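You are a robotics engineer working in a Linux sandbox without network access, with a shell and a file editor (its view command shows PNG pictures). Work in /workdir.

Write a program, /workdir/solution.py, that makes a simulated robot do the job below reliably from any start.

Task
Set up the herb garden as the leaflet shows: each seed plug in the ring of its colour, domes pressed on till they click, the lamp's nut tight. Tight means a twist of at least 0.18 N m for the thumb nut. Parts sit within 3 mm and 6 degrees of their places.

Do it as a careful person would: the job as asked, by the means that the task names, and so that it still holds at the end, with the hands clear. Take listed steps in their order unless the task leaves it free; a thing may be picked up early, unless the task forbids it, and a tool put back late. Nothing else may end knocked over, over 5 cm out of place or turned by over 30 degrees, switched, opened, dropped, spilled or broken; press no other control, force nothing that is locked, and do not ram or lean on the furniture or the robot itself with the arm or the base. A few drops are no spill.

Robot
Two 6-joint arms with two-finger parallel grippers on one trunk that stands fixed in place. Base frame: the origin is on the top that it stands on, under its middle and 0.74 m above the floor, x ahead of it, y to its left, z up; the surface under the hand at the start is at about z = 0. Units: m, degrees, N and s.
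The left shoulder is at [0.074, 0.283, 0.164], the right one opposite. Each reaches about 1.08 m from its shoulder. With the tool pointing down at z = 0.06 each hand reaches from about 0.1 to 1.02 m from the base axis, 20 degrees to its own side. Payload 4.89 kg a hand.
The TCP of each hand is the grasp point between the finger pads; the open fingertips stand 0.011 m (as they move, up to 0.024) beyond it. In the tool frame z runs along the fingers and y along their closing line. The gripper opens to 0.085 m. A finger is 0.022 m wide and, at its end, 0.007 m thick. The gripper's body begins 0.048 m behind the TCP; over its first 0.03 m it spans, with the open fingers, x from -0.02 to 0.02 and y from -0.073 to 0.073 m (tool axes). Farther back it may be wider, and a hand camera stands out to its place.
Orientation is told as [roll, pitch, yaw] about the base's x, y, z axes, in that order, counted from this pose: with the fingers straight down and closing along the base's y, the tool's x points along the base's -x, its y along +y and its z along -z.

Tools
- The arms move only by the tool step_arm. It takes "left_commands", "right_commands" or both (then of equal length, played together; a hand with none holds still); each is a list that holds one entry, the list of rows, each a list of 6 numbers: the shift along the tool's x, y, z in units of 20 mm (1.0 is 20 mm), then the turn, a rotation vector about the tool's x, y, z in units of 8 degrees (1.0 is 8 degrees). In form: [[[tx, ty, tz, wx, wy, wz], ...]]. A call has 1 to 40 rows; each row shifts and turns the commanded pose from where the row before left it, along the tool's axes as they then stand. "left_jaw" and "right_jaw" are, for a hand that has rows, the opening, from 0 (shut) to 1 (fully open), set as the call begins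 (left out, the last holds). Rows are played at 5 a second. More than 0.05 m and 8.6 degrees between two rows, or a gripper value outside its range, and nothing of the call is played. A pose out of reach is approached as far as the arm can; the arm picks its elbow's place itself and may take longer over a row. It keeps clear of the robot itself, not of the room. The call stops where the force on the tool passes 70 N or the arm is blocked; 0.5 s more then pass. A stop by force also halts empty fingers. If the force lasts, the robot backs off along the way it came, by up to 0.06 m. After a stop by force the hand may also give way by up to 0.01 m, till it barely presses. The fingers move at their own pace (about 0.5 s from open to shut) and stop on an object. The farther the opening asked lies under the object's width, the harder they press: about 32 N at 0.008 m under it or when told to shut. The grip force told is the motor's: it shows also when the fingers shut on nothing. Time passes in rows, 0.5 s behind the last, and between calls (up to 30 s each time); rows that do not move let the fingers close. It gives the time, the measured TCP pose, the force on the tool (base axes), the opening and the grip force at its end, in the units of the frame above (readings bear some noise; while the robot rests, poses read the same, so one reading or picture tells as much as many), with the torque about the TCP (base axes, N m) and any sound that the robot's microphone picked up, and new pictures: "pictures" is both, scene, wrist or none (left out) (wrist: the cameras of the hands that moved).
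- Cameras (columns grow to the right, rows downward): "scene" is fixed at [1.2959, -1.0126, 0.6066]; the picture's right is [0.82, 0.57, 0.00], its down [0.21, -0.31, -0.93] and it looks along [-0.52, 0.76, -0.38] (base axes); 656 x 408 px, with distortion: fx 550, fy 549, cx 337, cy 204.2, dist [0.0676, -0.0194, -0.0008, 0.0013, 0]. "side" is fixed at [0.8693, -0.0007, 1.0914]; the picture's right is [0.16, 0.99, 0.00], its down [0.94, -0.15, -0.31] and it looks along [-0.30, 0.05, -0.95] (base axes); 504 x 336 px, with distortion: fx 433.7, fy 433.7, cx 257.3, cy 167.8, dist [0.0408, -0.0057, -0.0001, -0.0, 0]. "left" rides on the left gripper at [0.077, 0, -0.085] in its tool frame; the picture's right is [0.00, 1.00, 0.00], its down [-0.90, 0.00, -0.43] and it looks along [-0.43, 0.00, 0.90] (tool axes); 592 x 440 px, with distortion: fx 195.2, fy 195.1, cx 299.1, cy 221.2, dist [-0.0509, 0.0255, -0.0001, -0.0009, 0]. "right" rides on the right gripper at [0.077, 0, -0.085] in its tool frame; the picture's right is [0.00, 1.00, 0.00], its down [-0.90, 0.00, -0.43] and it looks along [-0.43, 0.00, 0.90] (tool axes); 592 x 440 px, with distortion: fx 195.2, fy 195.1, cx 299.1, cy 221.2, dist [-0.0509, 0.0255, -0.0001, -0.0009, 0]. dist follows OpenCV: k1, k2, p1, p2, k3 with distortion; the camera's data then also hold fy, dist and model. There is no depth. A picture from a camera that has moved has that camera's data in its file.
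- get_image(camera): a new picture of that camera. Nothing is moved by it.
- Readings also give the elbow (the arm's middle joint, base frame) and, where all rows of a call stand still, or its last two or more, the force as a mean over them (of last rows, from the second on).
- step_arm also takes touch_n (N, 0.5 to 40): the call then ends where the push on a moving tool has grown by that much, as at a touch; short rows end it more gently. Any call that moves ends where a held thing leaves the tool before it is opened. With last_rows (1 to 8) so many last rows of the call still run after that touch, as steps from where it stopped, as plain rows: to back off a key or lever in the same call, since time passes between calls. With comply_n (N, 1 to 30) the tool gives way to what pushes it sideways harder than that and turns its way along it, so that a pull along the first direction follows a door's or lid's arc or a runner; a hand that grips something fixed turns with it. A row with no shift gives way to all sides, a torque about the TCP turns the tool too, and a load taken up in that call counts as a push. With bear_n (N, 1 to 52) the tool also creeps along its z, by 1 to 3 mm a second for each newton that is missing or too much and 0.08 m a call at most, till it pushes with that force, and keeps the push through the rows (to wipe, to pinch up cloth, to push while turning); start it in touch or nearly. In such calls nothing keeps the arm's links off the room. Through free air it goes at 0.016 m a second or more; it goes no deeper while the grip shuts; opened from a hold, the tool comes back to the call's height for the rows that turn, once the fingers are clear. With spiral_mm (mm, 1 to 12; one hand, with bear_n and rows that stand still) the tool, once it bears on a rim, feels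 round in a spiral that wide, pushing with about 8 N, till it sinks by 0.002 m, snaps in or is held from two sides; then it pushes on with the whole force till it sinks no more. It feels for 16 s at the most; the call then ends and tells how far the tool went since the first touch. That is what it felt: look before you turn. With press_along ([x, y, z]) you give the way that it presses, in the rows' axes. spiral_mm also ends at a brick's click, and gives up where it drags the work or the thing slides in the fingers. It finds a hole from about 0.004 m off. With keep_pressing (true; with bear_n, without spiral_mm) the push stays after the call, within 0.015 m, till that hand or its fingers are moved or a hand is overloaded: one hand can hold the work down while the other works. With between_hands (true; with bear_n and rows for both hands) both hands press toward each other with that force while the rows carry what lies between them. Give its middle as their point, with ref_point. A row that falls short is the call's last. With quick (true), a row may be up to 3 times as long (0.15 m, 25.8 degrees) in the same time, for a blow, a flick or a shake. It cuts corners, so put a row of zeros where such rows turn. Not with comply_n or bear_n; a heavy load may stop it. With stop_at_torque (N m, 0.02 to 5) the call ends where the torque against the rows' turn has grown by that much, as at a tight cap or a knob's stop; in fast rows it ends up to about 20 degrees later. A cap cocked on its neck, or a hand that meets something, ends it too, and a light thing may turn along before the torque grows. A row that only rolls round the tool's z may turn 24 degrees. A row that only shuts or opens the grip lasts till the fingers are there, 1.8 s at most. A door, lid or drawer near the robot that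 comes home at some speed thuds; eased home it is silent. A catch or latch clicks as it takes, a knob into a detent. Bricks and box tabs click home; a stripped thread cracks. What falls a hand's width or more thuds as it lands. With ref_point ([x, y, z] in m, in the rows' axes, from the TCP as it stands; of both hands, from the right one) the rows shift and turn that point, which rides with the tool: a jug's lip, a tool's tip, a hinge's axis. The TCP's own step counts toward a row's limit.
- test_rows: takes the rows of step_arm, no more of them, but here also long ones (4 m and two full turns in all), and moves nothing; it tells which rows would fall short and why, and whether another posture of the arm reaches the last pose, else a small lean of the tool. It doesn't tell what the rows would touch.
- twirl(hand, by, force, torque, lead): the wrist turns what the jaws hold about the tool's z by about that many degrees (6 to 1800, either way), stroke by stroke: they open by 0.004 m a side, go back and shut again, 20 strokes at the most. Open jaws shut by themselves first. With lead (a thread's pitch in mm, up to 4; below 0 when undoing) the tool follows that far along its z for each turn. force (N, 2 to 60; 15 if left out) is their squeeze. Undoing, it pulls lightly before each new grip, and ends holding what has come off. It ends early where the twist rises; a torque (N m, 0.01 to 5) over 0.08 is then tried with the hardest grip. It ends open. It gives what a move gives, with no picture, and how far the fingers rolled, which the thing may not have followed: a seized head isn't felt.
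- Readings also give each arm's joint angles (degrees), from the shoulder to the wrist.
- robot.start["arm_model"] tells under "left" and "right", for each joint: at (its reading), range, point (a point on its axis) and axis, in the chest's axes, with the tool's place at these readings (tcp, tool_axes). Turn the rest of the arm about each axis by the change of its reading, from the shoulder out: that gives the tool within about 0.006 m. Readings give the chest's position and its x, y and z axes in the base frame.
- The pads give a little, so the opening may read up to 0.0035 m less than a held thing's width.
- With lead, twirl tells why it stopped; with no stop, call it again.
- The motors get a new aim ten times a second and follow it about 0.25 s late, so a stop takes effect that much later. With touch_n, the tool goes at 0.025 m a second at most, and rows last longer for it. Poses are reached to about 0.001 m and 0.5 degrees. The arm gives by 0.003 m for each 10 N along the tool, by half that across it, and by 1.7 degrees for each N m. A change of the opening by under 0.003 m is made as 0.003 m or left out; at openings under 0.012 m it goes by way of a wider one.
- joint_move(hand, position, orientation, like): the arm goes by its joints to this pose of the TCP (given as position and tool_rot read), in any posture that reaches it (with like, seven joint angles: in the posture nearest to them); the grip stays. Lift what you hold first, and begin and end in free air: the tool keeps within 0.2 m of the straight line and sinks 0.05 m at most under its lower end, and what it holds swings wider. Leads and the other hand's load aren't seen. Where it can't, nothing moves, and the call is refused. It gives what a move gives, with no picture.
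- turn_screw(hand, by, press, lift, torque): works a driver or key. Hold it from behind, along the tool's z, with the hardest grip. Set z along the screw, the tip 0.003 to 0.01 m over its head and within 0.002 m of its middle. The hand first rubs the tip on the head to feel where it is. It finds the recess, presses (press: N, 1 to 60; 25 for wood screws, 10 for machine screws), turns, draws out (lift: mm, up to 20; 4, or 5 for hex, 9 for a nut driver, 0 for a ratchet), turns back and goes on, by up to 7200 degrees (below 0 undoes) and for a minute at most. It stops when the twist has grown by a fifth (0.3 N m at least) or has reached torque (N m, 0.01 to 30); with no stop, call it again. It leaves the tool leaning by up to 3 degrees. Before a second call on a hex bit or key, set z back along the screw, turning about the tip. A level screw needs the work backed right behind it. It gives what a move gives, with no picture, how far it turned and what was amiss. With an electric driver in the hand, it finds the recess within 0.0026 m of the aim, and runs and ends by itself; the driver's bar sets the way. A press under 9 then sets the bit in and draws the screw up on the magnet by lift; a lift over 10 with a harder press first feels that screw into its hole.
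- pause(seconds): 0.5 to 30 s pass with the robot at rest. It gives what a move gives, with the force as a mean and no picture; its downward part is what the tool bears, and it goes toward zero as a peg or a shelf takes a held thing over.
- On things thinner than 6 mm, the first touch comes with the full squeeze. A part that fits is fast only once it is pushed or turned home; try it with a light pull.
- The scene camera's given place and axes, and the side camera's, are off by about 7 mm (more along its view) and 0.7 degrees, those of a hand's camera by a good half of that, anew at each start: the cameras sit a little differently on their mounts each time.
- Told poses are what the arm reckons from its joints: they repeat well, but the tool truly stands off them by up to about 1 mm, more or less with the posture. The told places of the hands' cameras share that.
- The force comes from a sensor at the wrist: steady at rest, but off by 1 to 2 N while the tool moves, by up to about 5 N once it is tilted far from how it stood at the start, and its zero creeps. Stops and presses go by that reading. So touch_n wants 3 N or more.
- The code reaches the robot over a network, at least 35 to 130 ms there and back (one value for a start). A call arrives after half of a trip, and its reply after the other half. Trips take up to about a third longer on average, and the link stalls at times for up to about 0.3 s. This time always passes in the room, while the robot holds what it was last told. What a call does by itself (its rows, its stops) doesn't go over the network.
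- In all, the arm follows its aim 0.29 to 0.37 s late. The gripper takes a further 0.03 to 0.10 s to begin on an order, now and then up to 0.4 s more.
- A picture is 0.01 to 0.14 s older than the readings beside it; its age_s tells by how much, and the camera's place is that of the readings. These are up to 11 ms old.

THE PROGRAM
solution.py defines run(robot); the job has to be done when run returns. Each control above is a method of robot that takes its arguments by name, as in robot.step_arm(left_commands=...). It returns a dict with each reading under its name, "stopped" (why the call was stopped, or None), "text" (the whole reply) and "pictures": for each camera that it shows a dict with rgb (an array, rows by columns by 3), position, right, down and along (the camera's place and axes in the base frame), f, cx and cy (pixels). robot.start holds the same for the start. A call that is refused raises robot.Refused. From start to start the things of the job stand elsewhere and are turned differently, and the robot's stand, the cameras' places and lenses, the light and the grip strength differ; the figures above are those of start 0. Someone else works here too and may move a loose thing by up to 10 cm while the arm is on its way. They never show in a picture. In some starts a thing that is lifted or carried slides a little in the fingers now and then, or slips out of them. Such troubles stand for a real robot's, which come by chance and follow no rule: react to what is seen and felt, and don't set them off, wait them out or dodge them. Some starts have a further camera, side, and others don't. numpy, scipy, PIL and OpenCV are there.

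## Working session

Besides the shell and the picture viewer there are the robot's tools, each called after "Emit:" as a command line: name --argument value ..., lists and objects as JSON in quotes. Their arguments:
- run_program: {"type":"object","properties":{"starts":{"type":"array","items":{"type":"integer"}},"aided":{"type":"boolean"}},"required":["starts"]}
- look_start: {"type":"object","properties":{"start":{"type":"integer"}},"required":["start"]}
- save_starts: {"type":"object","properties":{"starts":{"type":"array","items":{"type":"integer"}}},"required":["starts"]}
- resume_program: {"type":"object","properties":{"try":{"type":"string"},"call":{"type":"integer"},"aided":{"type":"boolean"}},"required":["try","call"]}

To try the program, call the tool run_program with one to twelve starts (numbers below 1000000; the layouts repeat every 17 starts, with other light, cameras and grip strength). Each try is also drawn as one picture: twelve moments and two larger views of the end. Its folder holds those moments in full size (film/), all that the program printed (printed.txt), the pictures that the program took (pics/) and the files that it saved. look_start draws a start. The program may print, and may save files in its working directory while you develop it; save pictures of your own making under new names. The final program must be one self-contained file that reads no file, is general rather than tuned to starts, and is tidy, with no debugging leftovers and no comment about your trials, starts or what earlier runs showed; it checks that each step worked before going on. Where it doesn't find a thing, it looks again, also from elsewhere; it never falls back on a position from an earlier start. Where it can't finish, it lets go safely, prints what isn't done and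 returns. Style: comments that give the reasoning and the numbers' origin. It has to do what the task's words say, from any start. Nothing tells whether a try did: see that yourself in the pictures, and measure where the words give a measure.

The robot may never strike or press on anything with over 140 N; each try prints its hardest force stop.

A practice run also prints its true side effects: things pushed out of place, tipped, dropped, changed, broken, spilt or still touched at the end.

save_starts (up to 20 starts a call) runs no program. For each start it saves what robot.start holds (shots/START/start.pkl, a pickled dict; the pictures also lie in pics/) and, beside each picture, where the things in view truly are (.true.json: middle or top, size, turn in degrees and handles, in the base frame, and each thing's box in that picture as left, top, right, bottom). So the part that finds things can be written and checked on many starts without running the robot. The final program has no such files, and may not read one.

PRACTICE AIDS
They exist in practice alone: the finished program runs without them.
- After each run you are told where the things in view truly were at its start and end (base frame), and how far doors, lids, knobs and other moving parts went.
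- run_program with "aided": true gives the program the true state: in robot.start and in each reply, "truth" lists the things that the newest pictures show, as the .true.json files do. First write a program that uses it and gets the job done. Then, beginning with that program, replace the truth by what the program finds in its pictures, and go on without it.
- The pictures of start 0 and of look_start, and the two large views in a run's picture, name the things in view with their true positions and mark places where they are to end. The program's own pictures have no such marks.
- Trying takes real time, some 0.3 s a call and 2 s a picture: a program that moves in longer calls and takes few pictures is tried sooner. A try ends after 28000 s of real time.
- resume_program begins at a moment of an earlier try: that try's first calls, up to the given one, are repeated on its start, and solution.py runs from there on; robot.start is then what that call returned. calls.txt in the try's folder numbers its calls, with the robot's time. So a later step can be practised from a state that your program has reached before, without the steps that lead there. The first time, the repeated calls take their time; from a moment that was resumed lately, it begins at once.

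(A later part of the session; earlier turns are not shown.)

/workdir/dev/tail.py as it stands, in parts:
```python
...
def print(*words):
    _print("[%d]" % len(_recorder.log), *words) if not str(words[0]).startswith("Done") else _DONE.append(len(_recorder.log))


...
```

Emit:
run_program --starts '[200,201,202,203,204,205,206,207,208,209,210,211]'

```text
start 200: the program ran to its end; ended at 877 s after 324 calls; force stops 0; side effects: none; picture: runs/029_start200/film.png
truly, at the start (base frame, m): herb tank middle [0.5, -0.055, 0.038], turned -36.0 degrees; planting deck middle [0.396, -0.374, 0.016], turned 92.0 degrees; net basket middle [0.496, -0.461, 0.035], turned 92.0 degrees; basil seed plug middle [0.56, 0.314, 0.04], turned 93.0 degrees; net basket middle [0.493, -0.371, 0.035], turned 92.0 degrees; chive seed plug middle [0.566, 0.179, 0.04], turned 93.0 degrees; net basket middle [0.491, -0.282, 0.035], turned 92.0 degrees; catnip seed plug middle [0.563, 0.246, 0.04], turned 93.0 degrees; lamp post middle [0.491, 0.276, 0.022], turned -177.0 degrees; grow lamp middle [0.391, 0.271, 0.019], turned 93.0 degrees; clear dome middle [0.572, -0.458, 0.023], turned 92.0 degrees; clear dome middle [0.569, -0.369, 0.023], turned 92.0 degrees; clear dome middle [0.566, -0.279, 0.023], turned 92.0 degrees; thumb nut middle [0.557, 0.379, 0.013], turned 93.0 degrees; herb garden tray middle [0.469, 0.275, 0.009], turned 93.0 degrees; herb garden tray middle [0.471, -0.372, 0.008], turned 92.0 degrees
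truly, at the end (base frame, m): herb tank middle [0.5, -0.055, 0.038], turned -36.0 degrees; planting deck middle [0.494, -0.064, 0.079], turned -36.0 degrees; net basket middle [0.563, -0.105, 0.074], turned 99.0 degrees; basil seed plug middle [0.433, -0.012, 0.083], turned 56.0 degrees; net basket middle [0.433, -0.012, 0.074], turned 138.0 degrees; chive seed plug middle [0.497, -0.059, 0.083], turned 73.0 degrees; net basket middle [0.498, -0.059, 0.074], turned 130.0 degrees; catnip seed plug middle [0.563, -0.105, 0.083], turned 57.0 degrees; lamp post middle [0.531, -0.011, 0.139], turned -36.0 degrees; grow lamp middle [0.511, -0.036, 0.228], turned -37.0 degrees; clear dome middle [0.563, -0.105, 0.116], turned 99.0 degrees; clear dome middle [0.433, -0.012, 0.116], turned 133.0 degrees; clear dome middle [0.498, -0.059, 0.116], turned 114.0 degrees; thumb nut middle [0.53, -0.011, 0.246], turned 35.0 degrees; herb garden tray middle [0.469, 0.275, 0.009], turned 93.0 degrees; herb garden tray middle [0.471, -0.372, 0.008], turned 92.0 degrees
Done: deck.
Done: green basket.
Done: purple basket.
Done: orange basket.
Done: green plug.
Done: purple plug.
Done: orange plug.
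Done: green dome.
Done: purple dome.
Done: orange dome.
Done: post.
Done: lamp.
Done: thumb nut.
The herb garden is set up.

start 201: the program ran to its end; ended at 876 s after 306 calls; force stops 0; side effects: none; picture: runs/029_start201/film.png
truly, at the start (base frame, m): herb tank middle [0.546, -0.012, 0.038], turned -47.0 degrees; planting deck middle [0.449, -0.319, 0.016], turned 89.0 degrees; net basket middle [0.545, -0.41, 0.035], turned 89.0 degrees; basil seed plug middle [0.607, 0.33, 0.04], turned 90.0 degrees; net basket middle [0.546, -0.32, 0.035], turned 89.0 degrees; chive seed plug middle [0.607, 0.195, 0.04], turned 90.0 degrees; net basket middle [0.547, -0.231, 0.035], turned 89.0 degrees; catnip seed plug middle [0.607, 0.262, 0.04], turned 90.0 degrees; lamp post middle [0.537, 0.296, 0.022], turned -180.0 degrees; grow lamp middle [0.436, 0.295, 0.019], turned 90.0 degrees; clear dome middle [0.621, -0.411, 0.023], turned 89.0 degrees; clear dome middle [0.622, -0.321, 0.023], turned 89.0 degrees; clear dome middle [0.623, -0.232, 0.023], turned 89.0 degrees; thumb nut middle [0.607, 0.395, 0.013], turned 90.0 degrees; herb garden tray middle [0.515, 0.295, 0.009], turned 90.0 degrees; herb garden tray middle [0.524, -0.32, 0.008], turned 89.0 degrees
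truly, at the end (base frame, m): herb tank middle [0.546, -0.012, 0.038], turned -47.0 degrees; planting deck middle [0.538, -0.02, 0.079], turned -47.0 degrees; net basket middle [0.489, 0.042, 0.074], turned 132.0 degrees; basil seed plug middle [0.488, 0.042, 0.083], turned 58.0 degrees; net basket middle [0.544, -0.016, 0.074], turned 128.0 degrees; chive seed plug middle [0.544, -0.016, 0.083], turned 70.0 degrees; net basket middle [0.598, -0.075, 0.074], turned 97.0 degrees; catnip seed plug middle [0.598, -0.075, 0.083], turned 48.0 degrees; lamp post middle [0.585, 0.025, 0.139], turned -47.0 degrees; grow lamp middle [0.561, 0.004, 0.228], turned -48.0 degrees; clear dome middle [0.489, 0.042, 0.116], turned 149.0 degrees; clear dome middle [0.544, -0.016, 0.116], turned 110.0 degrees; clear dome middle [0.598, -0.075, 0.116], turned 99.0 degrees; thumb nut middle [0.584, 0.024, 0.246], turned 35.0 degrees; herb garden tray middle [0.524, -0.32, 0.008], turned 89.0 degrees; herb garden tray middle [0.515, 0.295, 0.009], turned 90.0 degrees
Done: deck.
Done: green basket.
Done: purple basket.
Done: orange basket.
Done: green plug.
Done: purple plug.
Done: orange plug.
Done: green dome.
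Done: purple dome.
Done: orange dome.
Done: post.
Done: lamp.
Done: thumb nut.
The herb garden is set up.

start 202: the program ran to its end; ended at 898 s after 323 calls; force stops 0; side effects: none; picture: runs/029_start202/film.png
truly, at the start (base frame, m): herb tank middle [0.521, -0.013, 0.038], turned 88.0 degrees; planting deck middle [0.451, -0.332, 0.016], turned 94.0 degrees; net basket middle [0.555, -0.414, 0.035], turned 94.0 degrees; basil seed plug middle [0.61, 0.361, 0.04], turned 87.0 degrees; net basket middle [0.548, -0.325, 0.035], turned 94.0 degrees; chive seed plug middle [0.603, 0.227, 0.04], turned 87.0 degrees; net basket middle [0.541, -0.235, 0.035], turned 94.0 degrees; catnip seed plug middle [0.607, 0.294, 0.04], turned 87.0 degrees; lamp post middle [0.539, 0.331, 0.022], turned 177.0 degrees; grow lamp middle [0.438, 0.336, 0.019], turned 87.0 degrees; clear dome middle [0.631, -0.408, 0.023], turned 94.0 degrees; clear dome middle [0.624, -0.319, 0.023], turned 94.0 degrees; clear dome middle [0.617, -0.229, 0.023], turned 94.0 degrees; thumb nut middle [0.614, 0.426, 0.013], turned 87.0 degrees; herb garden tray middle [0.526, -0.326, 0.008], turned 94.0 degrees; herb garden tray middle [0.517, 0.331, 0.009], turned 87.0 degrees
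truly, at the end (base frame, m): herb tank middle [0.521, -0.013, 0.038], turned 88.0 degrees; planting deck middle [0.532, -0.013, 0.079], turned 89.0 degrees; net basket middle [0.525, -0.093, 0.074], turned 133.0 degrees; basil seed plug middle [0.525, -0.092, 0.083], turned 42.0 degrees; net basket middle [0.527, -0.013, 0.074], turned 131.0 degrees; chive seed plug middle [0.527, -0.013, 0.083], turned 56.0 degrees; net basket middle [0.529, 0.067, 0.074], turned 125.0 degrees; catnip seed plug middle [0.529, 0.066, 0.083], turned 68.0 degrees; lamp post middle [0.467, -0.011, 0.139], turned -92.0 degrees; grow lamp middle [0.499, -0.013, 0.228], turned 87.0 degrees; clear dome middle [0.525, -0.093, 0.116], turned 136.0 degrees; clear dome middle [0.527, -0.013, 0.116], turned 131.0 degrees; clear dome middle [0.529, 0.067, 0.116], turned 119.0 degrees; thumb nut middle [0.468, -0.011, 0.246], turned 14.0 degrees; herb garden leaflet middle [0.227, -0.103, 0.133], turned 96.0 degrees; herb garden tray middle [0.526, -0.326, 0.008], turned 94.0 degrees
Done: deck.
Done: green basket.
Done: purple basket.
Done: orange basket.
Done: green plug.
Done: purple plug.
Done: orange plug.
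Done: green dome.
Done: purple dome.
Done: orange dome.
Done: post.
Done: lamp.
Done: thumb nut.
The herb garden is set up.

start 203: the program ran to its end; ended at 925 s after 338 calls; force stops 0; side effects: none; picture: runs/029_start203/film.png
truly, at the start (base frame, m): herb tank middle [0.524, -0.07, 0.038], turned 8.0 degrees; planting deck middle [0.432, -0.401, 0.016], turned 90.0 degrees; net basket middle [0.529, -0.491, 0.035], turned 90.0 degrees; basil seed plug middle [0.605, 0.271, 0.04], turned 88.0 degrees; net basket middle [0.529, -0.401, 0.035], turned 90.0 degrees; chive seed plug middle [0.6, 0.136, 0.04], turned 88.0 degrees; net basket middle [0.529, -0.312, 0.035], turned 90.0 degrees; catnip seed plug middle [0.603, 0.203, 0.04], turned 88.0 degrees; lamp post middle [0.534, 0.239, 0.022], turned 178.0 degrees; grow lamp middle [0.433, 0.242, 0.019], turned 88.0 degrees; clear dome middle [0.605, -0.491, 0.023], turned 90.0 degrees; clear dome middle [0.605, -0.401, 0.023], turned 90.0 degrees; clear dome middle [0.605, -0.312, 0.023], turned 90.0 degrees; thumb nut middle [0.607, 0.336, 0.013], turned 88.0 degrees; herb garden tray middle [0.512, 0.239, 0.009], turned 88.0 degrees; herb garden tray middle [0.507, -0.401, 0.008], turned 90.0 degrees
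truly, at the end (base frame, m): herb tank middle [0.524, -0.07, 0.038], turned 8.0 degrees; planting deck middle [0.526, -0.081, 0.079], turned 8.0 degrees; net basket middle [0.526, -0.076, 0.074], turned 144.0 degrees; basil seed plug middle [0.447, -0.087, 0.083], turned 56.0 degrees; net basket middle [0.447, -0.087, 0.074], turned 128.0 degrees; chive seed plug middle [0.526, -0.076, 0.083], turned 68.0 degrees; net basket middle [0.605, -0.063, 0.074], turned 108.0 degrees; catnip seed plug middle [0.605, -0.063, 0.083], turned 65.0 degrees; lamp post middle [0.516, -0.016, 0.139], turned 8.0 degrees; grow lamp middle [0.521, -0.048, 0.228], turned 8.0 degrees; clear dome middle [0.526, -0.076, 0.116], turned 141.0 degrees; clear dome middle [0.447, -0.087, 0.116], turned 129.0 degrees; clear dome middle [0.605, -0.063, 0.116], turned 111.0 degrees; thumb nut middle [0.517, -0.017, 0.246], turned 34.0 degrees; herb garden tray middle [0.507, -0.401, 0.008], turned 90.0 degrees; herb garden tray middle [0.512, 0.239, 0.009], turned 88.0 degrees
The deck has to be tried again: the deck is not in the fingers.
Done: deck.
Done: green basket.
Done: purple basket.
Done: orange basket.
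Done: green plug.
Done: purple plug.
Done: orange plug.
Done: green dome.
Done: purple dome.
Done: orange dome.
Done: post.
Done: lamp.
Done: thumb nut.
The herb garden is set up.

start 204: the program ran to its end; ended at 866 s after 310 calls; force stops 0; side effects: none; picture: runs/029_start204/film.png
truly, at the start (base frame, m): herb tank middle [0.515, -0.074, 0.038], turned 7.0 degrees; planting deck middle [0.44, -0.315, 0.016], turned 90.0 degrees; net basket middle [0.537, -0.405, 0.035], turned 90.0 degrees; basil seed plug middle [0.636, 0.336, 0.04], turned 89.0 degrees; net basket middle [0.537, -0.315, 0.035], turned 90.0 degrees; chive seed plug middle [0.634, 0.201, 0.04], turned 89.0 degrees; net basket middle [0.537, -0.225, 0.035], turned 90.0 degrees; catnip seed plug middle [0.635, 0.268, 0.04], turned 89.0 degrees; lamp post middle [0.566, 0.303, 0.022], turned 179.0 degrees; grow lamp middle [0.465, 0.305, 0.019], turned 89.0 degrees; clear dome middle [0.613, -0.405, 0.023], turned 90.0 degrees; clear dome middle [0.613, -0.315, 0.023], turned 90.0 degrees; clear dome middle [0.613, -0.225, 0.023], turned 90.0 degrees; thumb nut middle [0.638, 0.401, 0.013], turned 89.0 degrees; herb garden tray middle [0.544, 0.303, 0.009], turned 89.0 degrees; herb garden tray middle [0.515, -0.315, 0.008], turned 90.0 degrees
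truly, at the end (base frame, m): herb tank middle [0.515, -0.074, 0.038], turned 7.0 degrees; planting deck middle [0.516, -0.086, 0.079], turned 7.0 degrees; net basket middle [0.437, -0.09, 0.074], turned 127.0 degrees; basil seed plug middle [0.437, -0.09, 0.083], turned 50.0 degrees; net basket middle [0.516, -0.08, 0.074], turned 109.0 degrees; chive seed plug middle [0.516, -0.08, 0.083], turned 64.0 degrees; net basket middle [0.596, -0.071, 0.074], turned 97.0 degrees; catnip seed plug middle [0.596, -0.07, 0.083], turned 64.0 degrees; lamp post middle [0.509, -0.02, 0.139], turned 7.0 degrees; grow lamp middle [0.513, -0.052, 0.228], turned 6.0 degrees; clear dome middle [0.437, -0.09, 0.116], turned 127.0 degrees; clear dome middle [0.516, -0.08, 0.116], turned 116.0 degrees; clear dome middle [0.596, -0.071, 0.116], turned 98.0 degrees; thumb nut middle [0.51, -0.022, 0.246], turned -5.0 degrees; herb garden leaflet middle [0.227, -0.1, 0.133], turned 96.0 degrees; herb garden tray middle [0.515, -0.315, 0.008], turned 90.0 degrees
Done: deck.
Done: green basket.
Done: purple basket.
Done: orange basket.
Done: green plug.
Done: purple plug.
Done: orange plug.
Done: green dome.
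Done: purple dome.
Done: orange dome.
Done: post.
Done: lamp.
Done: thumb nut.
The herb garden is set up.

start 205: the program ran to its end; ended at 877 s after 330 calls; force stops 0; side effects: none; picture: runs/029_start205/film.png
truly, at the start (base frame, m): herb tank middle [0.528, -0.111, 0.038], turned 166.0 degrees; planting deck middle [0.448, -0.426, 0.016], turned 96.0 degrees; net basket middle [0.554, -0.504, 0.035], turned 96.0 degrees; basil seed plug middle [0.629, 0.232, 0.04], turned 91.0 degrees; net basket middle [0.544, -0.415, 0.035], turned 96.0 degrees; chive seed plug middle [0.631, 0.097, 0.04], turned 91.0 degrees; net basket middle [0.535, -0.326, 0.035], turned 96.0 degrees; catnip seed plug middle [0.63, 0.164, 0.04], turned 91.0 degrees; lamp post middle [0.56, 0.197, 0.022], turned -179.0 degrees; grow lamp middle [0.459, 0.196, 0.019], turned 91.0 degrees; clear dome middle [0.63, -0.496, 0.023], turned 96.0 degrees; clear dome middle [0.62, -0.407, 0.023], turned 96.0 degrees; clear dome middle [0.61, -0.318, 0.023], turned 96.0 degrees; thumb nut middle [0.629, 0.297, 0.013], turned 91.0 degrees; herb garden tray middle [0.538, 0.196, 0.009], turned 91.0 degrees; herb garden tray middle [0.523, -0.417, 0.008], turned 96.0 degrees
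truly, at the end (base frame, m): herb tank middle [0.528, -0.112, 0.038], turned 166.0 degrees; planting deck middle [0.531, -0.1, 0.079], turned 166.0 degrees; net basket middle [0.452, -0.086, 0.074], turned 137.0 degrees; basil seed plug middle [0.608, -0.125, 0.083], turned 56.0 degrees; net basket middle [0.608, -0.125, 0.074], turned 119.0 degrees; chive seed plug middle [0.53, -0.105, 0.083], turned 61.0 degrees; net basket middle [0.53, -0.105, 0.074], turned 116.0 degrees; catnip seed plug middle [0.452, -0.086, 0.083], turned 57.0 degrees; lamp post middle [0.514, -0.164, 0.139], turned 166.0 degrees; grow lamp middle [0.523, -0.133, 0.228], turned 165.0 degrees; clear dome middle [0.53, -0.105, 0.116], turned 139.0 degrees; clear dome middle [0.608, -0.125, 0.116], turned 156.0 degrees; clear dome middle [0.452, -0.086, 0.116], turned 126.0 degrees; thumb nut middle [0.515, -0.163, 0.246], turned 43.0 degrees; herb garden tray middle [0.523, -0.417, 0.008], turned 96.0 degrees; green shorts middle [0.286, -0.712, 0.036], its own corners (two of the hem, then the upper outer ends) [[0.246, -0.76, 0.005], [0.356, -0.741, 0.005], [0.373, -0.763, 0.03], [0.243, -0.803, 0.009]], the middle of its top edge [0.371, -0.72, 0.049], 19% lying open
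Done: deck.
Done: green basket.
The purple basket has to be tried again: the dome was not where it had been seen.
Done: purple basket.
Done: orange basket.
Done: green plug.
Done: purple plug.
Done: orange plug.
Done: green dome.
Done: purple dome.
Done: orange dome.
Done: post.
Done: lamp.
Done: thumb nut.
The herb garden is set up.

start 206: the program ran to its end; ended at 832 s after 299 calls; force stops 0; side effects: none; picture: runs/029_start206/film.png
truly, at the start (base frame, m): herb tank middle [0.463, -0.093, 0.038], turned -33.0 degrees; planting deck middle [0.386, -0.408, 0.016], turned 89.0 degrees; net basket middle [0.481, -0.5, 0.035], turned 89.0 degrees; basil seed plug middle [0.568, 0.238, 0.04], turned 87.0 degrees; net basket middle [0.483, -0.41, 0.035], turned 89.0 degrees; chive seed plug middle [0.56, 0.103, 0.04], turned 87.0 degrees; net basket middle [0.485, -0.321, 0.035], turned 89.0 degrees; catnip seed plug middle [0.564, 0.17, 0.04], turned 87.0 degrees; lamp post middle [0.496, 0.207, 0.022], turned 177.0 degrees; grow lamp middle [0.396, 0.212, 0.019], turned 87.0 degrees; clear dome middle [0.557, -0.502, 0.023], turned 89.0 degrees; clear dome middle [0.559, -0.412, 0.023], turned 89.0 degrees; clear dome middle [0.561, -0.323, 0.023], turned 89.0 degrees; thumb nut middle [0.572, 0.303, 0.013], turned 87.0 degrees; herb garden tray middle [0.474, 0.208, 0.009], turned 87.0 degrees; herb garden tray middle [0.461, -0.41, 0.008], turned 89.0 degrees
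truly, at the end (base frame, m): herb tank middle [0.463, -0.093, 0.038], turned -33.0 degrees; planting deck middle [0.457, -0.103, 0.079], turned -33.0 degrees; net basket middle [0.527, -0.142, 0.074], turned 130.0 degrees; basil seed plug middle [0.394, -0.055, 0.083], turned 47.0 degrees; net basket middle [0.461, -0.098, 0.074], turned 129.0 degrees; chive seed plug middle [0.46, -0.098, 0.083], turned 66.0 degrees; net basket middle [0.393, -0.055, 0.074], turned 115.0 degrees; catnip seed plug middle [0.527, -0.142, 0.083], turned 54.0 degrees; lamp post middle [0.492, -0.048, 0.139], turned -33.0 degrees; grow lamp middle [0.474, -0.074, 0.228], turned -34.0 degrees; clear dome middle [0.527, -0.142, 0.116], turned 131.0 degrees; clear dome middle [0.393, -0.055, 0.116], turned 130.0 degrees; clear dome middle [0.461, -0.098, 0.116], turned 118.0 degrees; thumb nut middle [0.492, -0.049, 0.246], turned 31.0 degrees; herb garden tray middle [0.461, -0.41, 0.008], turned 89.0 degrees; herb garden tray middle [0.474, 0.208, 0.009], turned 87.0 degrees
Done: deck.
Done: green basket.
Done: purple basket.
Done: orange basket.
Done: green plug.
Done: purple plug.
Done: orange plug.
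Done: green dome.
Done: purple dome.
Done: orange dome.
Done: post.
Done: lamp.
Done: thumb nut.
The herb garden is set up.

start 207: the program ran to its end; ended at 979 s after 382 calls; force stops 0; side effects: none; picture: runs/029_start207/film.png
truly, at the start (base frame, m): herb tank middle [0.512, -0.121, 0.038], turned 90.0 degrees; planting deck middle [0.435, -0.43, 0.016], turned 92.0 degrees; net basket middle [0.535, -0.517, 0.035], turned 92.0 degrees; basil seed plug middle [0.618, 0.244, 0.04], turned 89.0 degrees; net basket middle [0.532, -0.428, 0.035], turned 92.0 degrees; chive seed plug middle [0.615, 0.109, 0.04], turned 89.0 degrees; net basket middle [0.529, -0.338, 0.035], turned 92.0 degrees; catnip seed plug middle [0.616, 0.176, 0.04], turned 89.0 degrees; lamp post middle [0.547, 0.211, 0.022], turned 179.0 degrees; grow lamp middle [0.447, 0.212, 0.019], turned 89.0 degrees; clear dome middle [0.611, -0.515, 0.023], turned 92.0 degrees; clear dome middle [0.608, -0.425, 0.023], turned 92.0 degrees; clear dome middle [0.605, -0.336, 0.023], turned 92.0 degrees; thumb nut middle [0.619, 0.309, 0.013], turned 89.0 degrees; herb garden tray middle [0.525, 0.211, 0.009], turned 89.0 degrees; herb garden tray middle [0.51, -0.428, 0.008], turned 92.0 degrees
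truly, at the end (base frame, m): herb tank middle [0.513, -0.12, 0.038], turned 90.0 degrees; planting deck middle [0.525, -0.12, 0.079], turned 90.0 degrees; net basket middle [0.52, -0.041, 0.074], turned 148.0 degrees; basil seed plug middle [0.519, -0.2, 0.083], turned 44.0 degrees; net basket middle [0.519, -0.2, 0.074], turned 118.0 degrees; chive seed plug middle [0.52, -0.12, 0.083], turned 71.0 degrees; net basket middle [0.52, -0.12, 0.074], turned 104.0 degrees; catnip seed plug middle [0.521, -0.041, 0.083], turned 71.0 degrees; lamp post middle [0.459, -0.12, 0.139], turned -90.0 degrees; grow lamp middle [0.491, -0.12, 0.228], turned 88.0 degrees; clear dome middle [0.52, -0.041, 0.116], turned 149.0 degrees; clear dome middle [0.519, -0.2, 0.116], turned 117.0 degrees; clear dome middle [0.52, -0.12, 0.116], turned 117.0 degrees; thumb nut middle [0.46, -0.12, 0.246], turned 26.0 degrees; herb garden leaflet middle [0.222, -0.135, 0.133], turned 82.0 degrees; herb garden tray middle [0.51, -0.428, 0.008], turned 92.0 degrees
Done: deck.
Done: green basket.
Done: purple basket.
Done: orange basket.
Done: green plug.
Done: purple plug.
Done: orange plug.
Done: green dome.
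Done: purple dome.
Done: orange dome.
Done: post.
Done: lamp.
Done: thumb nut.
The herb garden is set up.

start 208: the program ran to its end; ended at 795 s after 287 calls; force stops 0; side effects: none; picture: runs/029_start208/film.png
truly, at the start (base frame, m): herb tank middle [0.532, -0.113, 0.038], turned -158.0 degrees; planting deck middle [0.454, -0.406, 0.016], turned 83.0 degrees; net basket middle [0.538, -0.507, 0.035], turned 83.0 degrees; basil seed plug middle [0.633, 0.264, 0.04], turned 88.0 degrees; net basket middle [0.55, -0.418, 0.035], turned 83.0 degrees; chive seed plug middle [0.628, 0.129, 0.04], turned 88.0 degrees; net basket middle [0.561, -0.329, 0.035], turned 83.0 degrees; catnip seed plug middle [0.631, 0.196, 0.04], turned 88.0 degrees; lamp post middle [0.562, 0.233, 0.022], turned 178.0 degrees; grow lamp middle [0.462, 0.236, 0.019], turned 88.0 degrees; clear dome middle [0.614, -0.517, 0.023], turned 83.0 degrees; clear dome middle [0.625, -0.428, 0.023], turned 83.0 degrees; clear dome middle [0.637, -0.339, 0.023], turned 83.0 degrees; thumb nut middle [0.636, 0.329, 0.013], turned 88.0 degrees; herb garden tray middle [0.54, 0.233, 0.009], turned 88.0 degrees; herb garden tray middle [0.528, -0.415, 0.008], turned 83.0 degrees
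truly, at the end (base frame, m): herb tank middle [0.532, -0.113, 0.038], turned -158.0 degrees; planting deck middle [0.528, -0.102, 0.079], turned -158.0 degrees; net basket middle [0.53, -0.107, 0.074], turned 131.0 degrees; basil seed plug middle [0.604, -0.076, 0.083], turned 51.0 degrees; net basket middle [0.604, -0.077, 0.074], turned 123.0 degrees; chive seed plug middle [0.531, -0.107, 0.083], turned 65.0 degrees; net basket middle [0.456, -0.138, 0.074], turned 106.0 degrees; catnip seed plug middle [0.457, -0.138, 0.083], turned 49.0 degrees; lamp post middle [0.552, -0.164, 0.139], turned 22.0 degrees; grow lamp middle [0.54, -0.133, 0.228], turned -158.0 degrees; clear dome middle [0.456, -0.138, 0.116], turned 130.0 degrees; clear dome middle [0.604, -0.077, 0.116], turned 121.0 degrees; clear dome middle [0.53, -0.107, 0.116], turned 103.0 degrees; thumb nut middle [0.552, -0.162, 0.246], turned 31.0 degrees; herb garden tray middle [0.528, -0.415, 0.008], turned 83.0 degrees; green shorts middle [0.286, -0.712, 0.036], its own corners (two of the hem, then the upper outer ends) [[0.246, -0.76, 0.005], [0.356, -0.74, 0.005], [0.373, -0.763, 0.03], [0.243, -0.803, 0.009]], the middle of its top edge [0.371, -0.72, 0.049], 19% lying open
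Done: deck.
Done: green basket.
Done: purple basket.
Done: orange basket.
Done: green plug.
Done: purple plug.
Done: orange plug.
Done: green dome.
Done: purple dome.
Done: orange dome.
Done: post.
Done: lamp.
Done: thumb nut.
The herb garden is set up.

start 209: the program ran to its end; ended at 852 s after 306 calls; force stops 0; side effects: none; picture: runs/029_start209/film.png
truly, at the start (base frame, m): herb tank middle [0.518, -0.142, 0.038], turned 7.0 degrees; planting deck middle [0.433, -0.432, 0.016], turned 92.0 degrees; net basket middle [0.533, -0.519, 0.035], turned 92.0 degrees; basil seed plug middle [0.634, 0.262, 0.04], turned 90.0 degrees; net basket middle [0.53, -0.429, 0.035], turned 92.0 degrees; chive seed plug middle [0.635, 0.127, 0.04], turned 90.0 degrees; net basket middle [0.527, -0.34, 0.035], turned 92.0 degrees; catnip seed plug middle [0.634, 0.194, 0.04], turned 90.0 degrees; lamp post middle [0.564, 0.227, 0.022], turned -180.0 degrees; grow lamp middle [0.464, 0.227, 0.019], turned 90.0 degrees; clear dome middle [0.609, -0.516, 0.023], turned 92.0 degrees; clear dome middle [0.606, -0.427, 0.023], turned 92.0 degrees; clear dome middle [0.603, -0.337, 0.023], turned 92.0 degrees; thumb nut middle [0.634, 0.327, 0.013], turned 90.0 degrees; herb garden tray middle [0.508, -0.43, 0.008], turned 92.0 degrees; herb garden tray middle [0.542, 0.227, 0.009], turned 90.0 degrees
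truly, at the end (base frame, m): herb tank middle [0.518, -0.142, 0.038], turned 7.0 degrees; planting deck middle [0.52, -0.153, 0.079], turned 7.0 degrees; net basket middle [0.599, -0.136, 0.074], turned 128.0 degrees; basil seed plug middle [0.44, -0.156, 0.083], turned 52.0 degrees; net basket middle [0.44, -0.156, 0.074], turned 130.0 degrees; chive seed plug middle [0.52, -0.147, 0.083], turned 65.0 degrees; net basket middle [0.52, -0.146, 0.074], turned 111.0 degrees; catnip seed plug middle [0.599, -0.136, 0.083], turned 69.0 degrees; lamp post middle [0.511, -0.088, 0.139], turned 7.0 degrees; grow lamp middle [0.515, -0.12, 0.228], turned 6.0 degrees; clear dome middle [0.599, -0.136, 0.116], turned 130.0 degrees; clear dome middle [0.44, -0.156, 0.116], turned 126.0 degrees; clear dome middle [0.52, -0.146, 0.116], turned 114.0 degrees; thumb nut middle [0.511, -0.089, 0.246], turned 34.0 degrees; herb garden leaflet middle [0.211, -0.143, 0.133], turned 96.0 degrees; herb garden tray middle [0.508, -0.43, 0.008], turned 92.0 degrees
Done: deck.
Done: green basket.
Done: purple basket.
Done: orange basket.
Done: green plug.
Done: purple plug.
Done: orange plug.
Done: green dome.
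Done: purple dome.
Done: orange dome.
Done: post.
Done: lamp.
Done: thumb nut.
The herb garden is set up.

start 210: the program ran to its end; ended at 901 s after 321 calls; force stops 0; side effects: none; picture: runs/029_start210/film.png
truly, at the start (base frame, m): herb tank middle [0.518, -0.066, 0.038], turned -152.0 degrees; planting deck middle [0.45, -0.376, 0.016], turned 90.0 degrees; net basket middle [0.548, -0.466, 0.035], turned 90.0 degrees; basil seed plug middle [0.612, 0.289, 0.04], turned 90.0 degrees; net basket middle [0.547, -0.376, 0.035], turned 90.0 degrees; chive seed plug middle [0.612, 0.154, 0.04], turned 90.0 degrees; net basket middle [0.547, -0.286, 0.035], turned 90.0 degrees; catnip seed plug middle [0.612, 0.221, 0.04], turned 90.0 degrees; lamp post middle [0.542, 0.255, 0.022], turned 180.0 degrees; grow lamp middle [0.442, 0.254, 0.019], turned 90.0 degrees; clear dome middle [0.624, -0.465, 0.023], turned 90.0 degrees; clear dome middle [0.623, -0.376, 0.023], turned 90.0 degrees; clear dome middle [0.623, -0.286, 0.023], turned 90.0 degrees; thumb nut middle [0.612, 0.354, 0.013], turned 90.0 degrees; herb garden tray middle [0.52, 0.254, 0.009], turned 90.0 degrees; herb garden tray middle [0.525, -0.376, 0.008], turned 90.0 degrees
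truly, at the end (base frame, m): herb tank middle [0.518, -0.066, 0.038], turned -153.0 degrees; planting deck middle [0.513, -0.056, 0.079], turned -152.0 degrees; net basket middle [0.516, -0.061, 0.074], turned 144.0 degrees; basil seed plug middle [0.587, -0.024, 0.083], turned 54.0 degrees; net basket middle [0.587, -0.024, 0.074], turned 133.0 degrees; chive seed plug middle [0.516, -0.061, 0.083], turned 70.0 degrees; net basket middle [0.445, -0.098, 0.074], turned 119.0 degrees; catnip seed plug middle [0.446, -0.098, 0.083], turned 54.0 degrees; lamp post middle [0.542, -0.114, 0.139], turned 27.0 degrees; grow lamp middle [0.527, -0.086, 0.228], turned -153.0 degrees; clear dome middle [0.587, -0.024, 0.116], turned 133.0 degrees; clear dome middle [0.516, -0.061, 0.116], turned 121.0 degrees; clear dome middle [0.445, -0.098, 0.116], turned 115.0 degrees; thumb nut middle [0.541, -0.114, 0.246], turned 25.0 degrees; herb garden tray middle [0.525, -0.376, 0.008], turned 90.0 degrees; herb garden tray middle [0.52, 0.254, 0.009], turned 90.0 degrees
Done: deck.
Done: green basket.
Done: purple basket.
Done: orange basket.
Done: green plug.
Done: purple plug.
Done: orange plug.
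Done: green dome.
Done: purple dome.
Done: orange dome.
Done: post.
Done: lamp.
Done: thumb nut.
The herb garden is set up.

start 211: the program ran to its end; ended at 862 s after 306 calls; force stops 0; side effects: none; picture: runs/029_start211/film.png
truly, at the start (base frame, m): herb tank middle [0.548, -0.097, 0.038], turned 16.0 degrees; planting deck middle [0.44, -0.395, 0.016], turned 85.0 degrees; net basket middle [0.529, -0.492, 0.035], turned 85.0 degrees; basil seed plug middle [0.618, 0.212, 0.04], turned 84.0 degrees; net basket middle [0.537, -0.402, 0.035], turned 85.0 degrees; chive seed plug middle [0.604, 0.078, 0.04], turned 84.0 degrees; net basket middle [0.544, -0.313, 0.035], turned 85.0 degrees; catnip seed plug middle [0.611, 0.144, 0.04], turned 84.0 degrees; lamp post middle [0.545, 0.185, 0.022], turned 174.0 degrees; grow lamp middle [0.445, 0.195, 0.019], turned 84.0 degrees; clear dome middle [0.605, -0.498, 0.023], turned 85.0 degrees; clear dome middle [0.612, -0.408, 0.023], turned 85.0 degrees; clear dome middle [0.62, -0.319, 0.023], turned 85.0 degrees; thumb nut middle [0.625, 0.277, 0.013], turned 84.0 degrees; herb garden tray middle [0.515, -0.401, 0.008], turned 85.0 degrees; herb garden tray middle [0.523, 0.187, 0.009], turned 84.0 degrees
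truly, at the end (base frame, m): herb tank middle [0.548, -0.097, 0.038], turned 16.0 degrees; planting deck middle [0.552, -0.108, 0.079], turned 16.0 degrees; net basket middle [0.55, -0.102, 0.074], turned 132.0 degrees; basil seed plug middle [0.474, -0.124, 0.083], turned 56.0 degrees; net basket middle [0.474, -0.124, 0.074], turned 118.0 degrees; chive seed plug middle [0.55, -0.101, 0.083], turned 70.0 degrees; net basket middle [0.628, -0.081, 0.074], turned 103.0 degrees; catnip seed plug middle [0.628, -0.081, 0.083], turned 70.0 degrees; lamp post middle [0.533, -0.045, 0.139], turned 16.0 degrees; grow lamp middle [0.541, -0.077, 0.228], turned 14.0 degrees; clear dome middle [0.55, -0.102, 0.116], turned 129.0 degrees; clear dome middle [0.474, -0.124, 0.116], turned 117.0 degrees; clear dome middle [0.628, -0.081, 0.116], turned 102.0 degrees; thumb nut middle [0.533, -0.046, 0.246], turned 43.0 degrees; herb garden tray middle [0.515, -0.401, 0.008], turned 85.0 degrees
Done: deck.
Done: green basket.
Done: purple basket.
Done: orange basket.
Done: green plug.
Done: purple plug.
Done: orange plug.
Done: green dome.
Done: purple dome.
Done: orange dome.
Done: post.
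Done: lamp.
Done: thumb nut.
The herb garden is set up.
```

```bash
cd /workdir && cat src/[0-9]_*.py | cmp - solution.py && cmp solution.py runs/029_start200/solution.py && echo same; ls runs/029_start203; head -5 runs/029_start203/calls.txt | cut -c1-220; for s in $(seq 200 211); do echo "$s: snaps $(grep -ci 'snap\|click' runs/029_start$s/calls.txt) leant $(grep -c leant runs/029_start$s/calls.txt) thud $(grep -c thud runs/029_start$s/calls.txt) twist $(grep -c 'twist' runs/029_start$s/calls.txt)"; done; grep -n twirl runs/029_start203/calls.txt | cut -c1-260
python3 - <<'E'
import cv2,numpy as np
t=[]
for s in range(200,212):
    im=cv2.imread(f'runs/029_start{s}/film.png'); c=im[600:1000,0:640].copy(); cv2.putText(c,str(s),(5,25),0,.9,(0,0,255),2); t.append(c)
cv2.imwrite('tmp/ends.png',np.vstack([np.hstack(t[i:i+3]) for i in range(0,12,3)]))
E
```

```text
same
calls.txt
film
film.png
pics
printed.txt
solution.py
1 5.8 s step_arm
2 6.0 s get_image
3 10.2 s step_arm
4 14.4 s step_arm
5 14.6 s get_image
200: snaps 0 leant 0 thud 0 twist 0
201: snaps 0 leant 0 thud 0 twist 0
202: snaps 0 leant 0 thud 0 twist 0
203: snaps 0 leant 0 thud 0 twist 0
204: snaps 0 leant 0 thud 0 twist 0
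205: snaps 0 leant 0 thud 0 twist 0
206: snaps 0 leant 0 thud 0 twist 0
207: snaps 0 leant 0 thud 0 twist 0
208: snaps 0 leant 0 thud 0 twist 0
209: snaps 0 leant 0 thud 0 twist 0
210: snaps 0 leant 0 thud 0 twist 0
211: snaps 0 leant 0 thud 0 twist 0
315:315 774.8 s twirl
316:316 835.0 s twirl
317:317 869.6 s twirl
```

View /workdir/runs/029_start203/film.png

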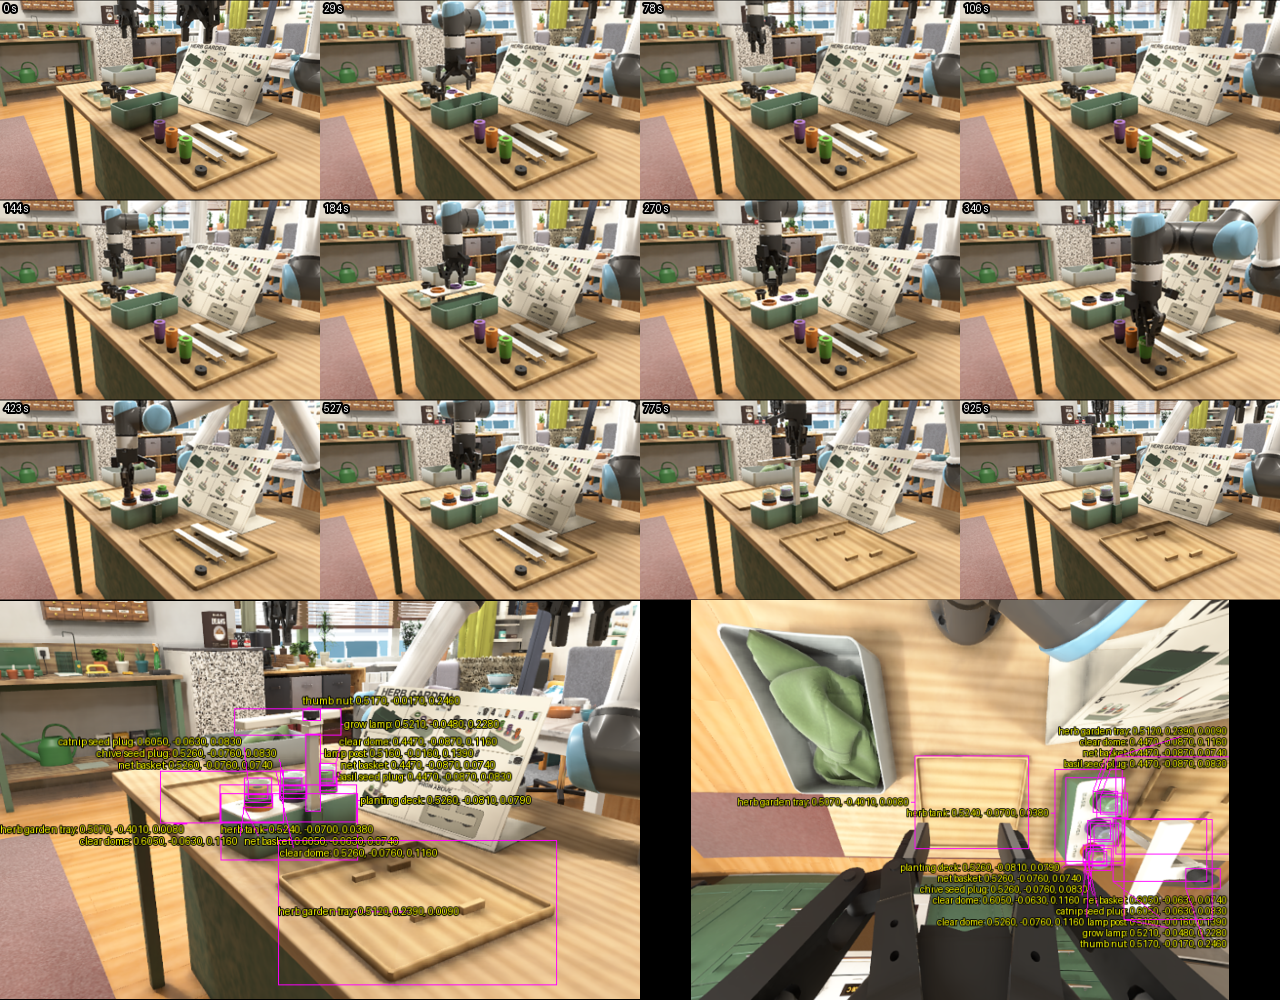

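View /workdir/tmp/ends.png

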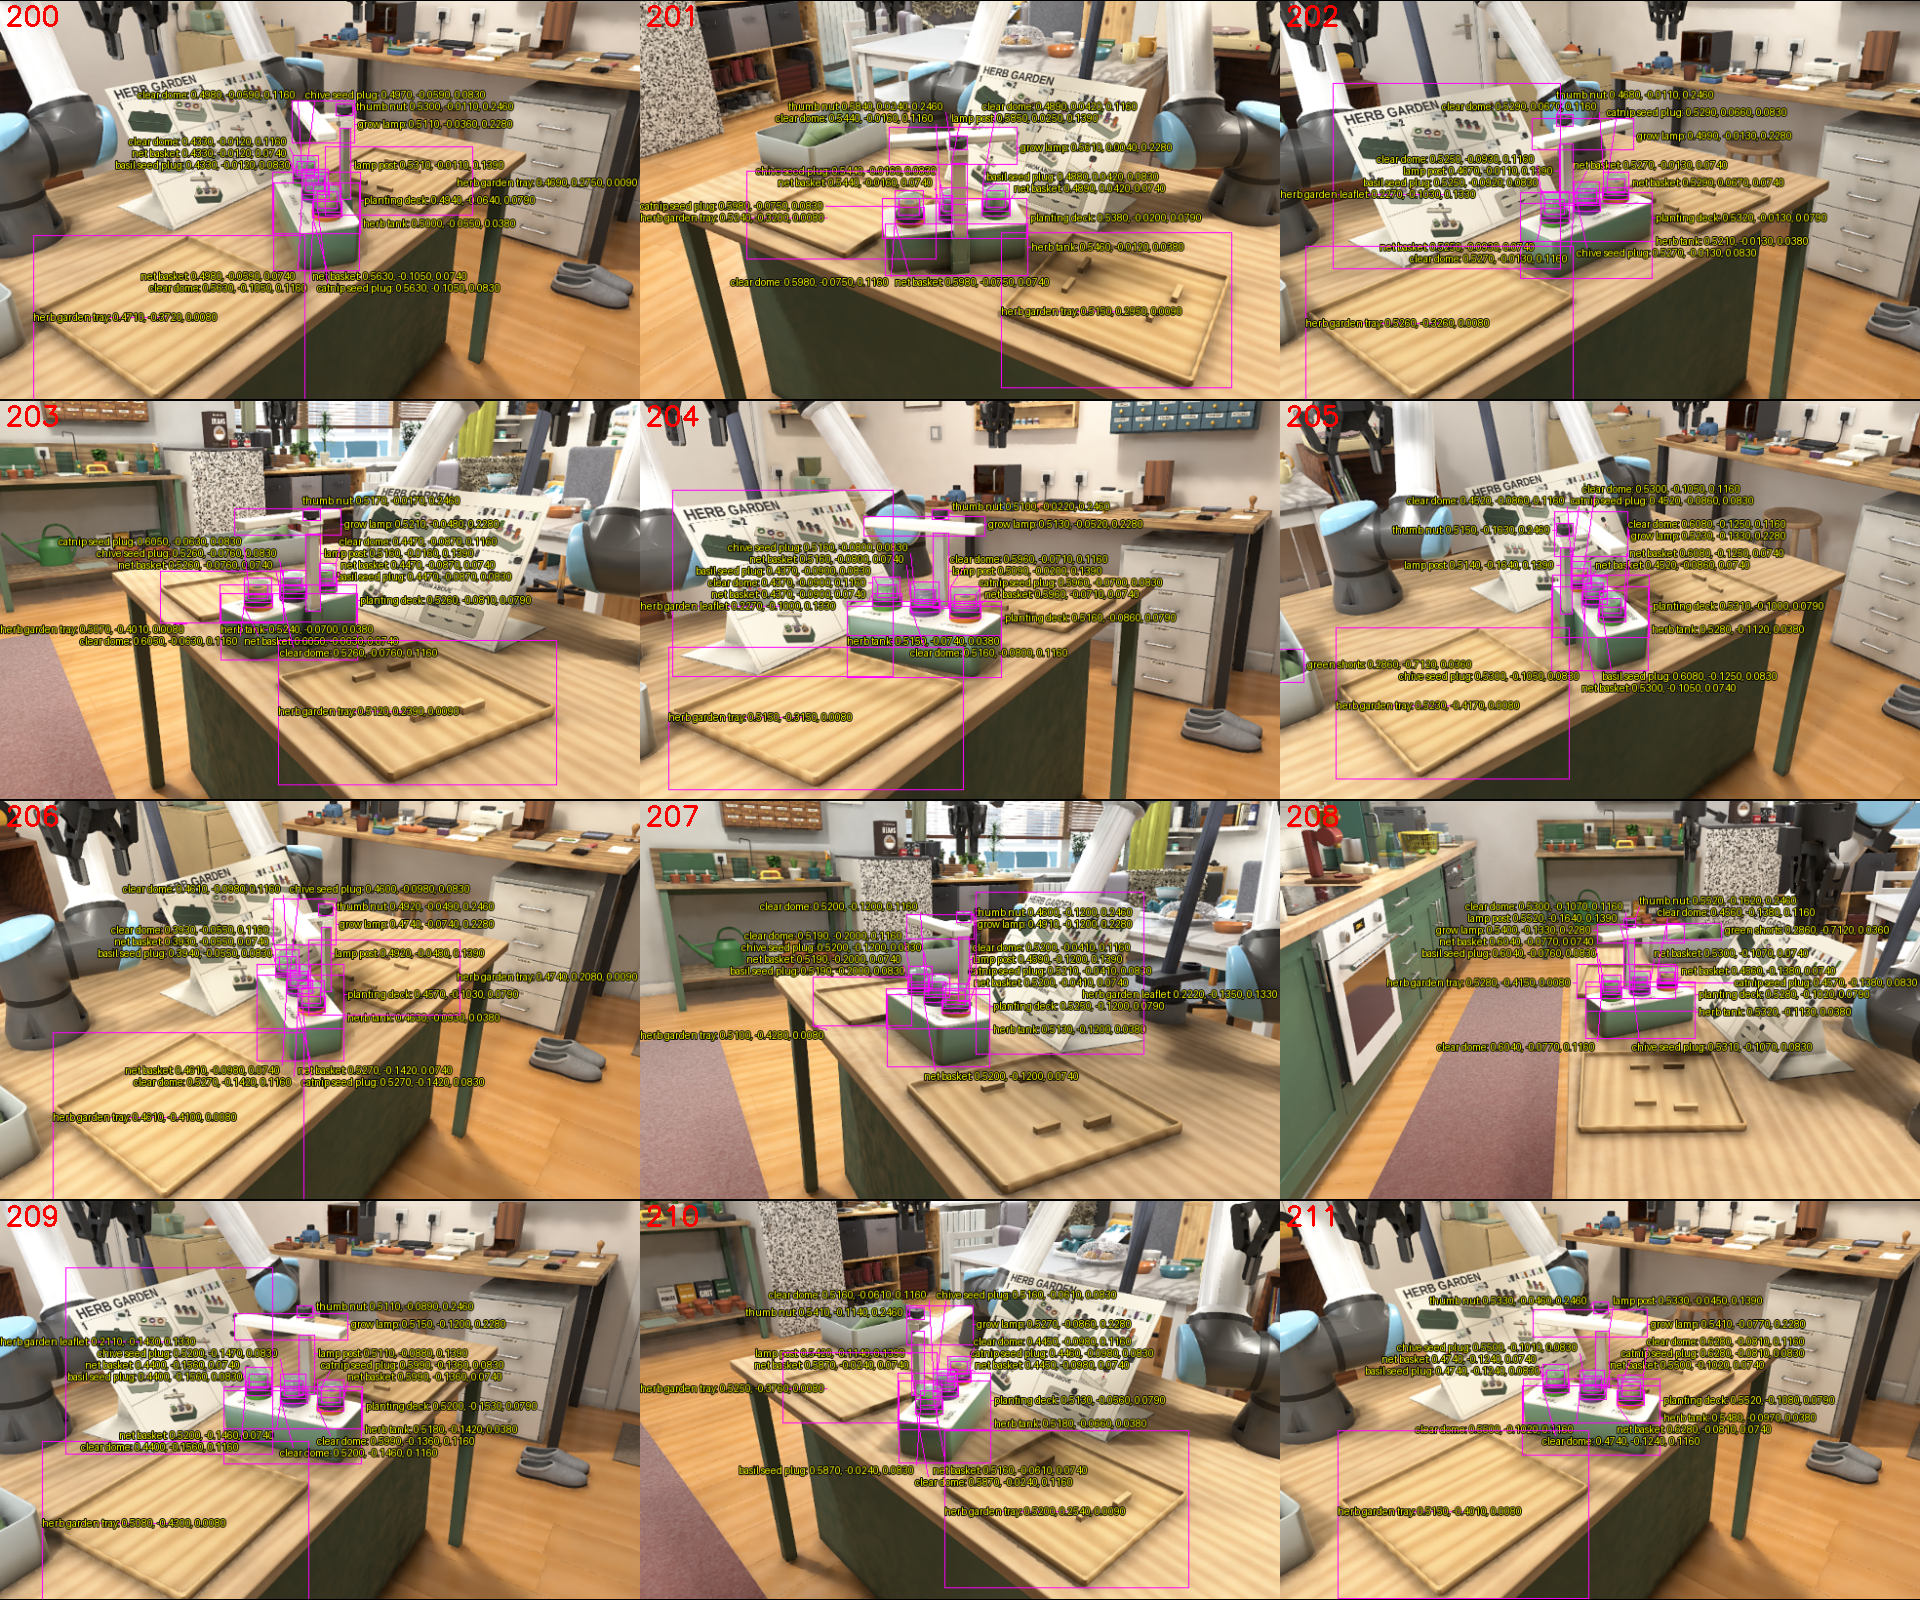

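```bash
cd /workdir/dev && cat > endcheck.py <<'E'
"""true end places (copied from the replies) in the tank's frame, against the seats; mm"""
import numpy as np,sys
# tank x y yaw | deck x y yaw | basil chive catnip (x y) | post | lamp x y yaw | nut
D={200:"500 -55 -36 494 -64 -36 433 -12 497 -59 563 -105 531 -11 511 -36 -37 530 -11",
201:"546 -12 -47 538 -20 -47 488 42 544 -16 598 -75 585 25 561 4 -48 584 24",
202:"521 -13 88 532 -13 89 525 -92 527 -13 529 66 467 -11 499 -13 87 468 -11",
203:"524 -70 8 526 -81 8 447 -87 526 -76 605 -63 516 -16 521 -48 8 517 -17",
204:"515 -74 7 516 -86 7 437 -90 516 -80 596 -70 509 -20 513 -52 6 510 -22",
205:"528 -112 166 531 -100 166 608 -125 530 -105 452 -86 514 -164 523 -133 165 515 -163",
206:"463 -93 -33 457 -103 -33 394 -55 460 -98 527 -142 492 -48 474 -74 -34 492 -49",
207:"513 -120 90 525 -120 90 519 -200 520 -120 521 -41 459 -120 491 -120 88 460 -120",
208:"532 -113 -158 528 -102 -158 604 -76 531 -107 457 -138 552 -164 540 -133 -158 552 -162",
209:"518 -142 7 520 -153 7 440 -156 520 -147 599 -136 511 -88 515 -120 6 511 -89",
210:"518 -66 -153 513 -56 -152 587 -24 516 -61 446 -98 542 -114 527 -86 -153 541 -114",
211:"548 -97 16 552 -108 16 474 -124 550 -101 628 -81 533 -45 541 -77 14 533 -46"}
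for s,t in D.items():
    v=np.array(t.split(),float); a=np.radians(v[2]); R=np.array([[np.cos(a),-np.sin(a)],[np.sin(a),np.cos(a)]])
    loc=lambda p:(p-v[:2])@R+(0,11.25)   # the tank's middle includes its socket
    want=[(v[3:5],(0,0)),(v[6:8],(-80,6)),(v[8:10],(0,6)),(v[10:12],(80,6)),(v[12:14],(0,66.3)),(v[14:16],(0,66.3-31)),(v[17:19],(0,66.3))]
    print(s,[round(float(np.linalg.norm(loc(p)-w)),1) for p,w in want],'yaw deck %d lamp %d'%(v[5]-v[2],v[16]-v[2]))
E
echo "deck basil chive catnip post lamp nut"; python3 endcheck.py
```

```text
deck basil chive catnip post lamp nut
200 [0.6, 0.8, 0.3, 1.9, 1.5, 3.2, 2.4] yaw deck 0 lamp -1
201 [0.4, 1.0, 1.9, 1.6, 1.4, 2.6, 2.7] yaw deck 0 lamp -1
202 [0.5, 1.9, 0.8, 0.8, 1.0, 2.2, 2.0] yaw deck 1 lamp -1
203 [0.5, 1.6, 1.5, 1.5, 0.6, 1.8, 1.7] yaw deck 0 lamp 0
204 [0.9, 1.3, 0.9, 1.1, 1.0, 2.1, 3.1] yaw deck 0 lamp -1
205 [1.1, 1.7, 2.0, 1.6, 1.6, 2.5, 2.4] yaw deck 0 lamp -1
206 [0.6, 1.5, 0.6, 1.1, 1.5, 2.4, 2.4] yaw deck 0 lamp -1
207 [0.8, 0.8, 1.8, 2.9, 1.0, 2.0, 2.0] yaw deck 0 lamp -2
208 [0.6, 2.2, 1.5, 1.1, 0.6, 2.5, 2.1] yaw deck 0 lamp 0
209 [0.7, 1.2, 1.4, 1.7, 0.7, 1.9, 1.7] yaw deck 0 lamp -1
210 [0.1, 1.0, 0.5, 1.7, 1.4, 2.4, 2.3] yaw deck 1 lamp 0
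211 [0.9, 1.5, 1.2, 1.9, 0.9, 3.1, 1.9] yaw deck 0 lamp -2
```

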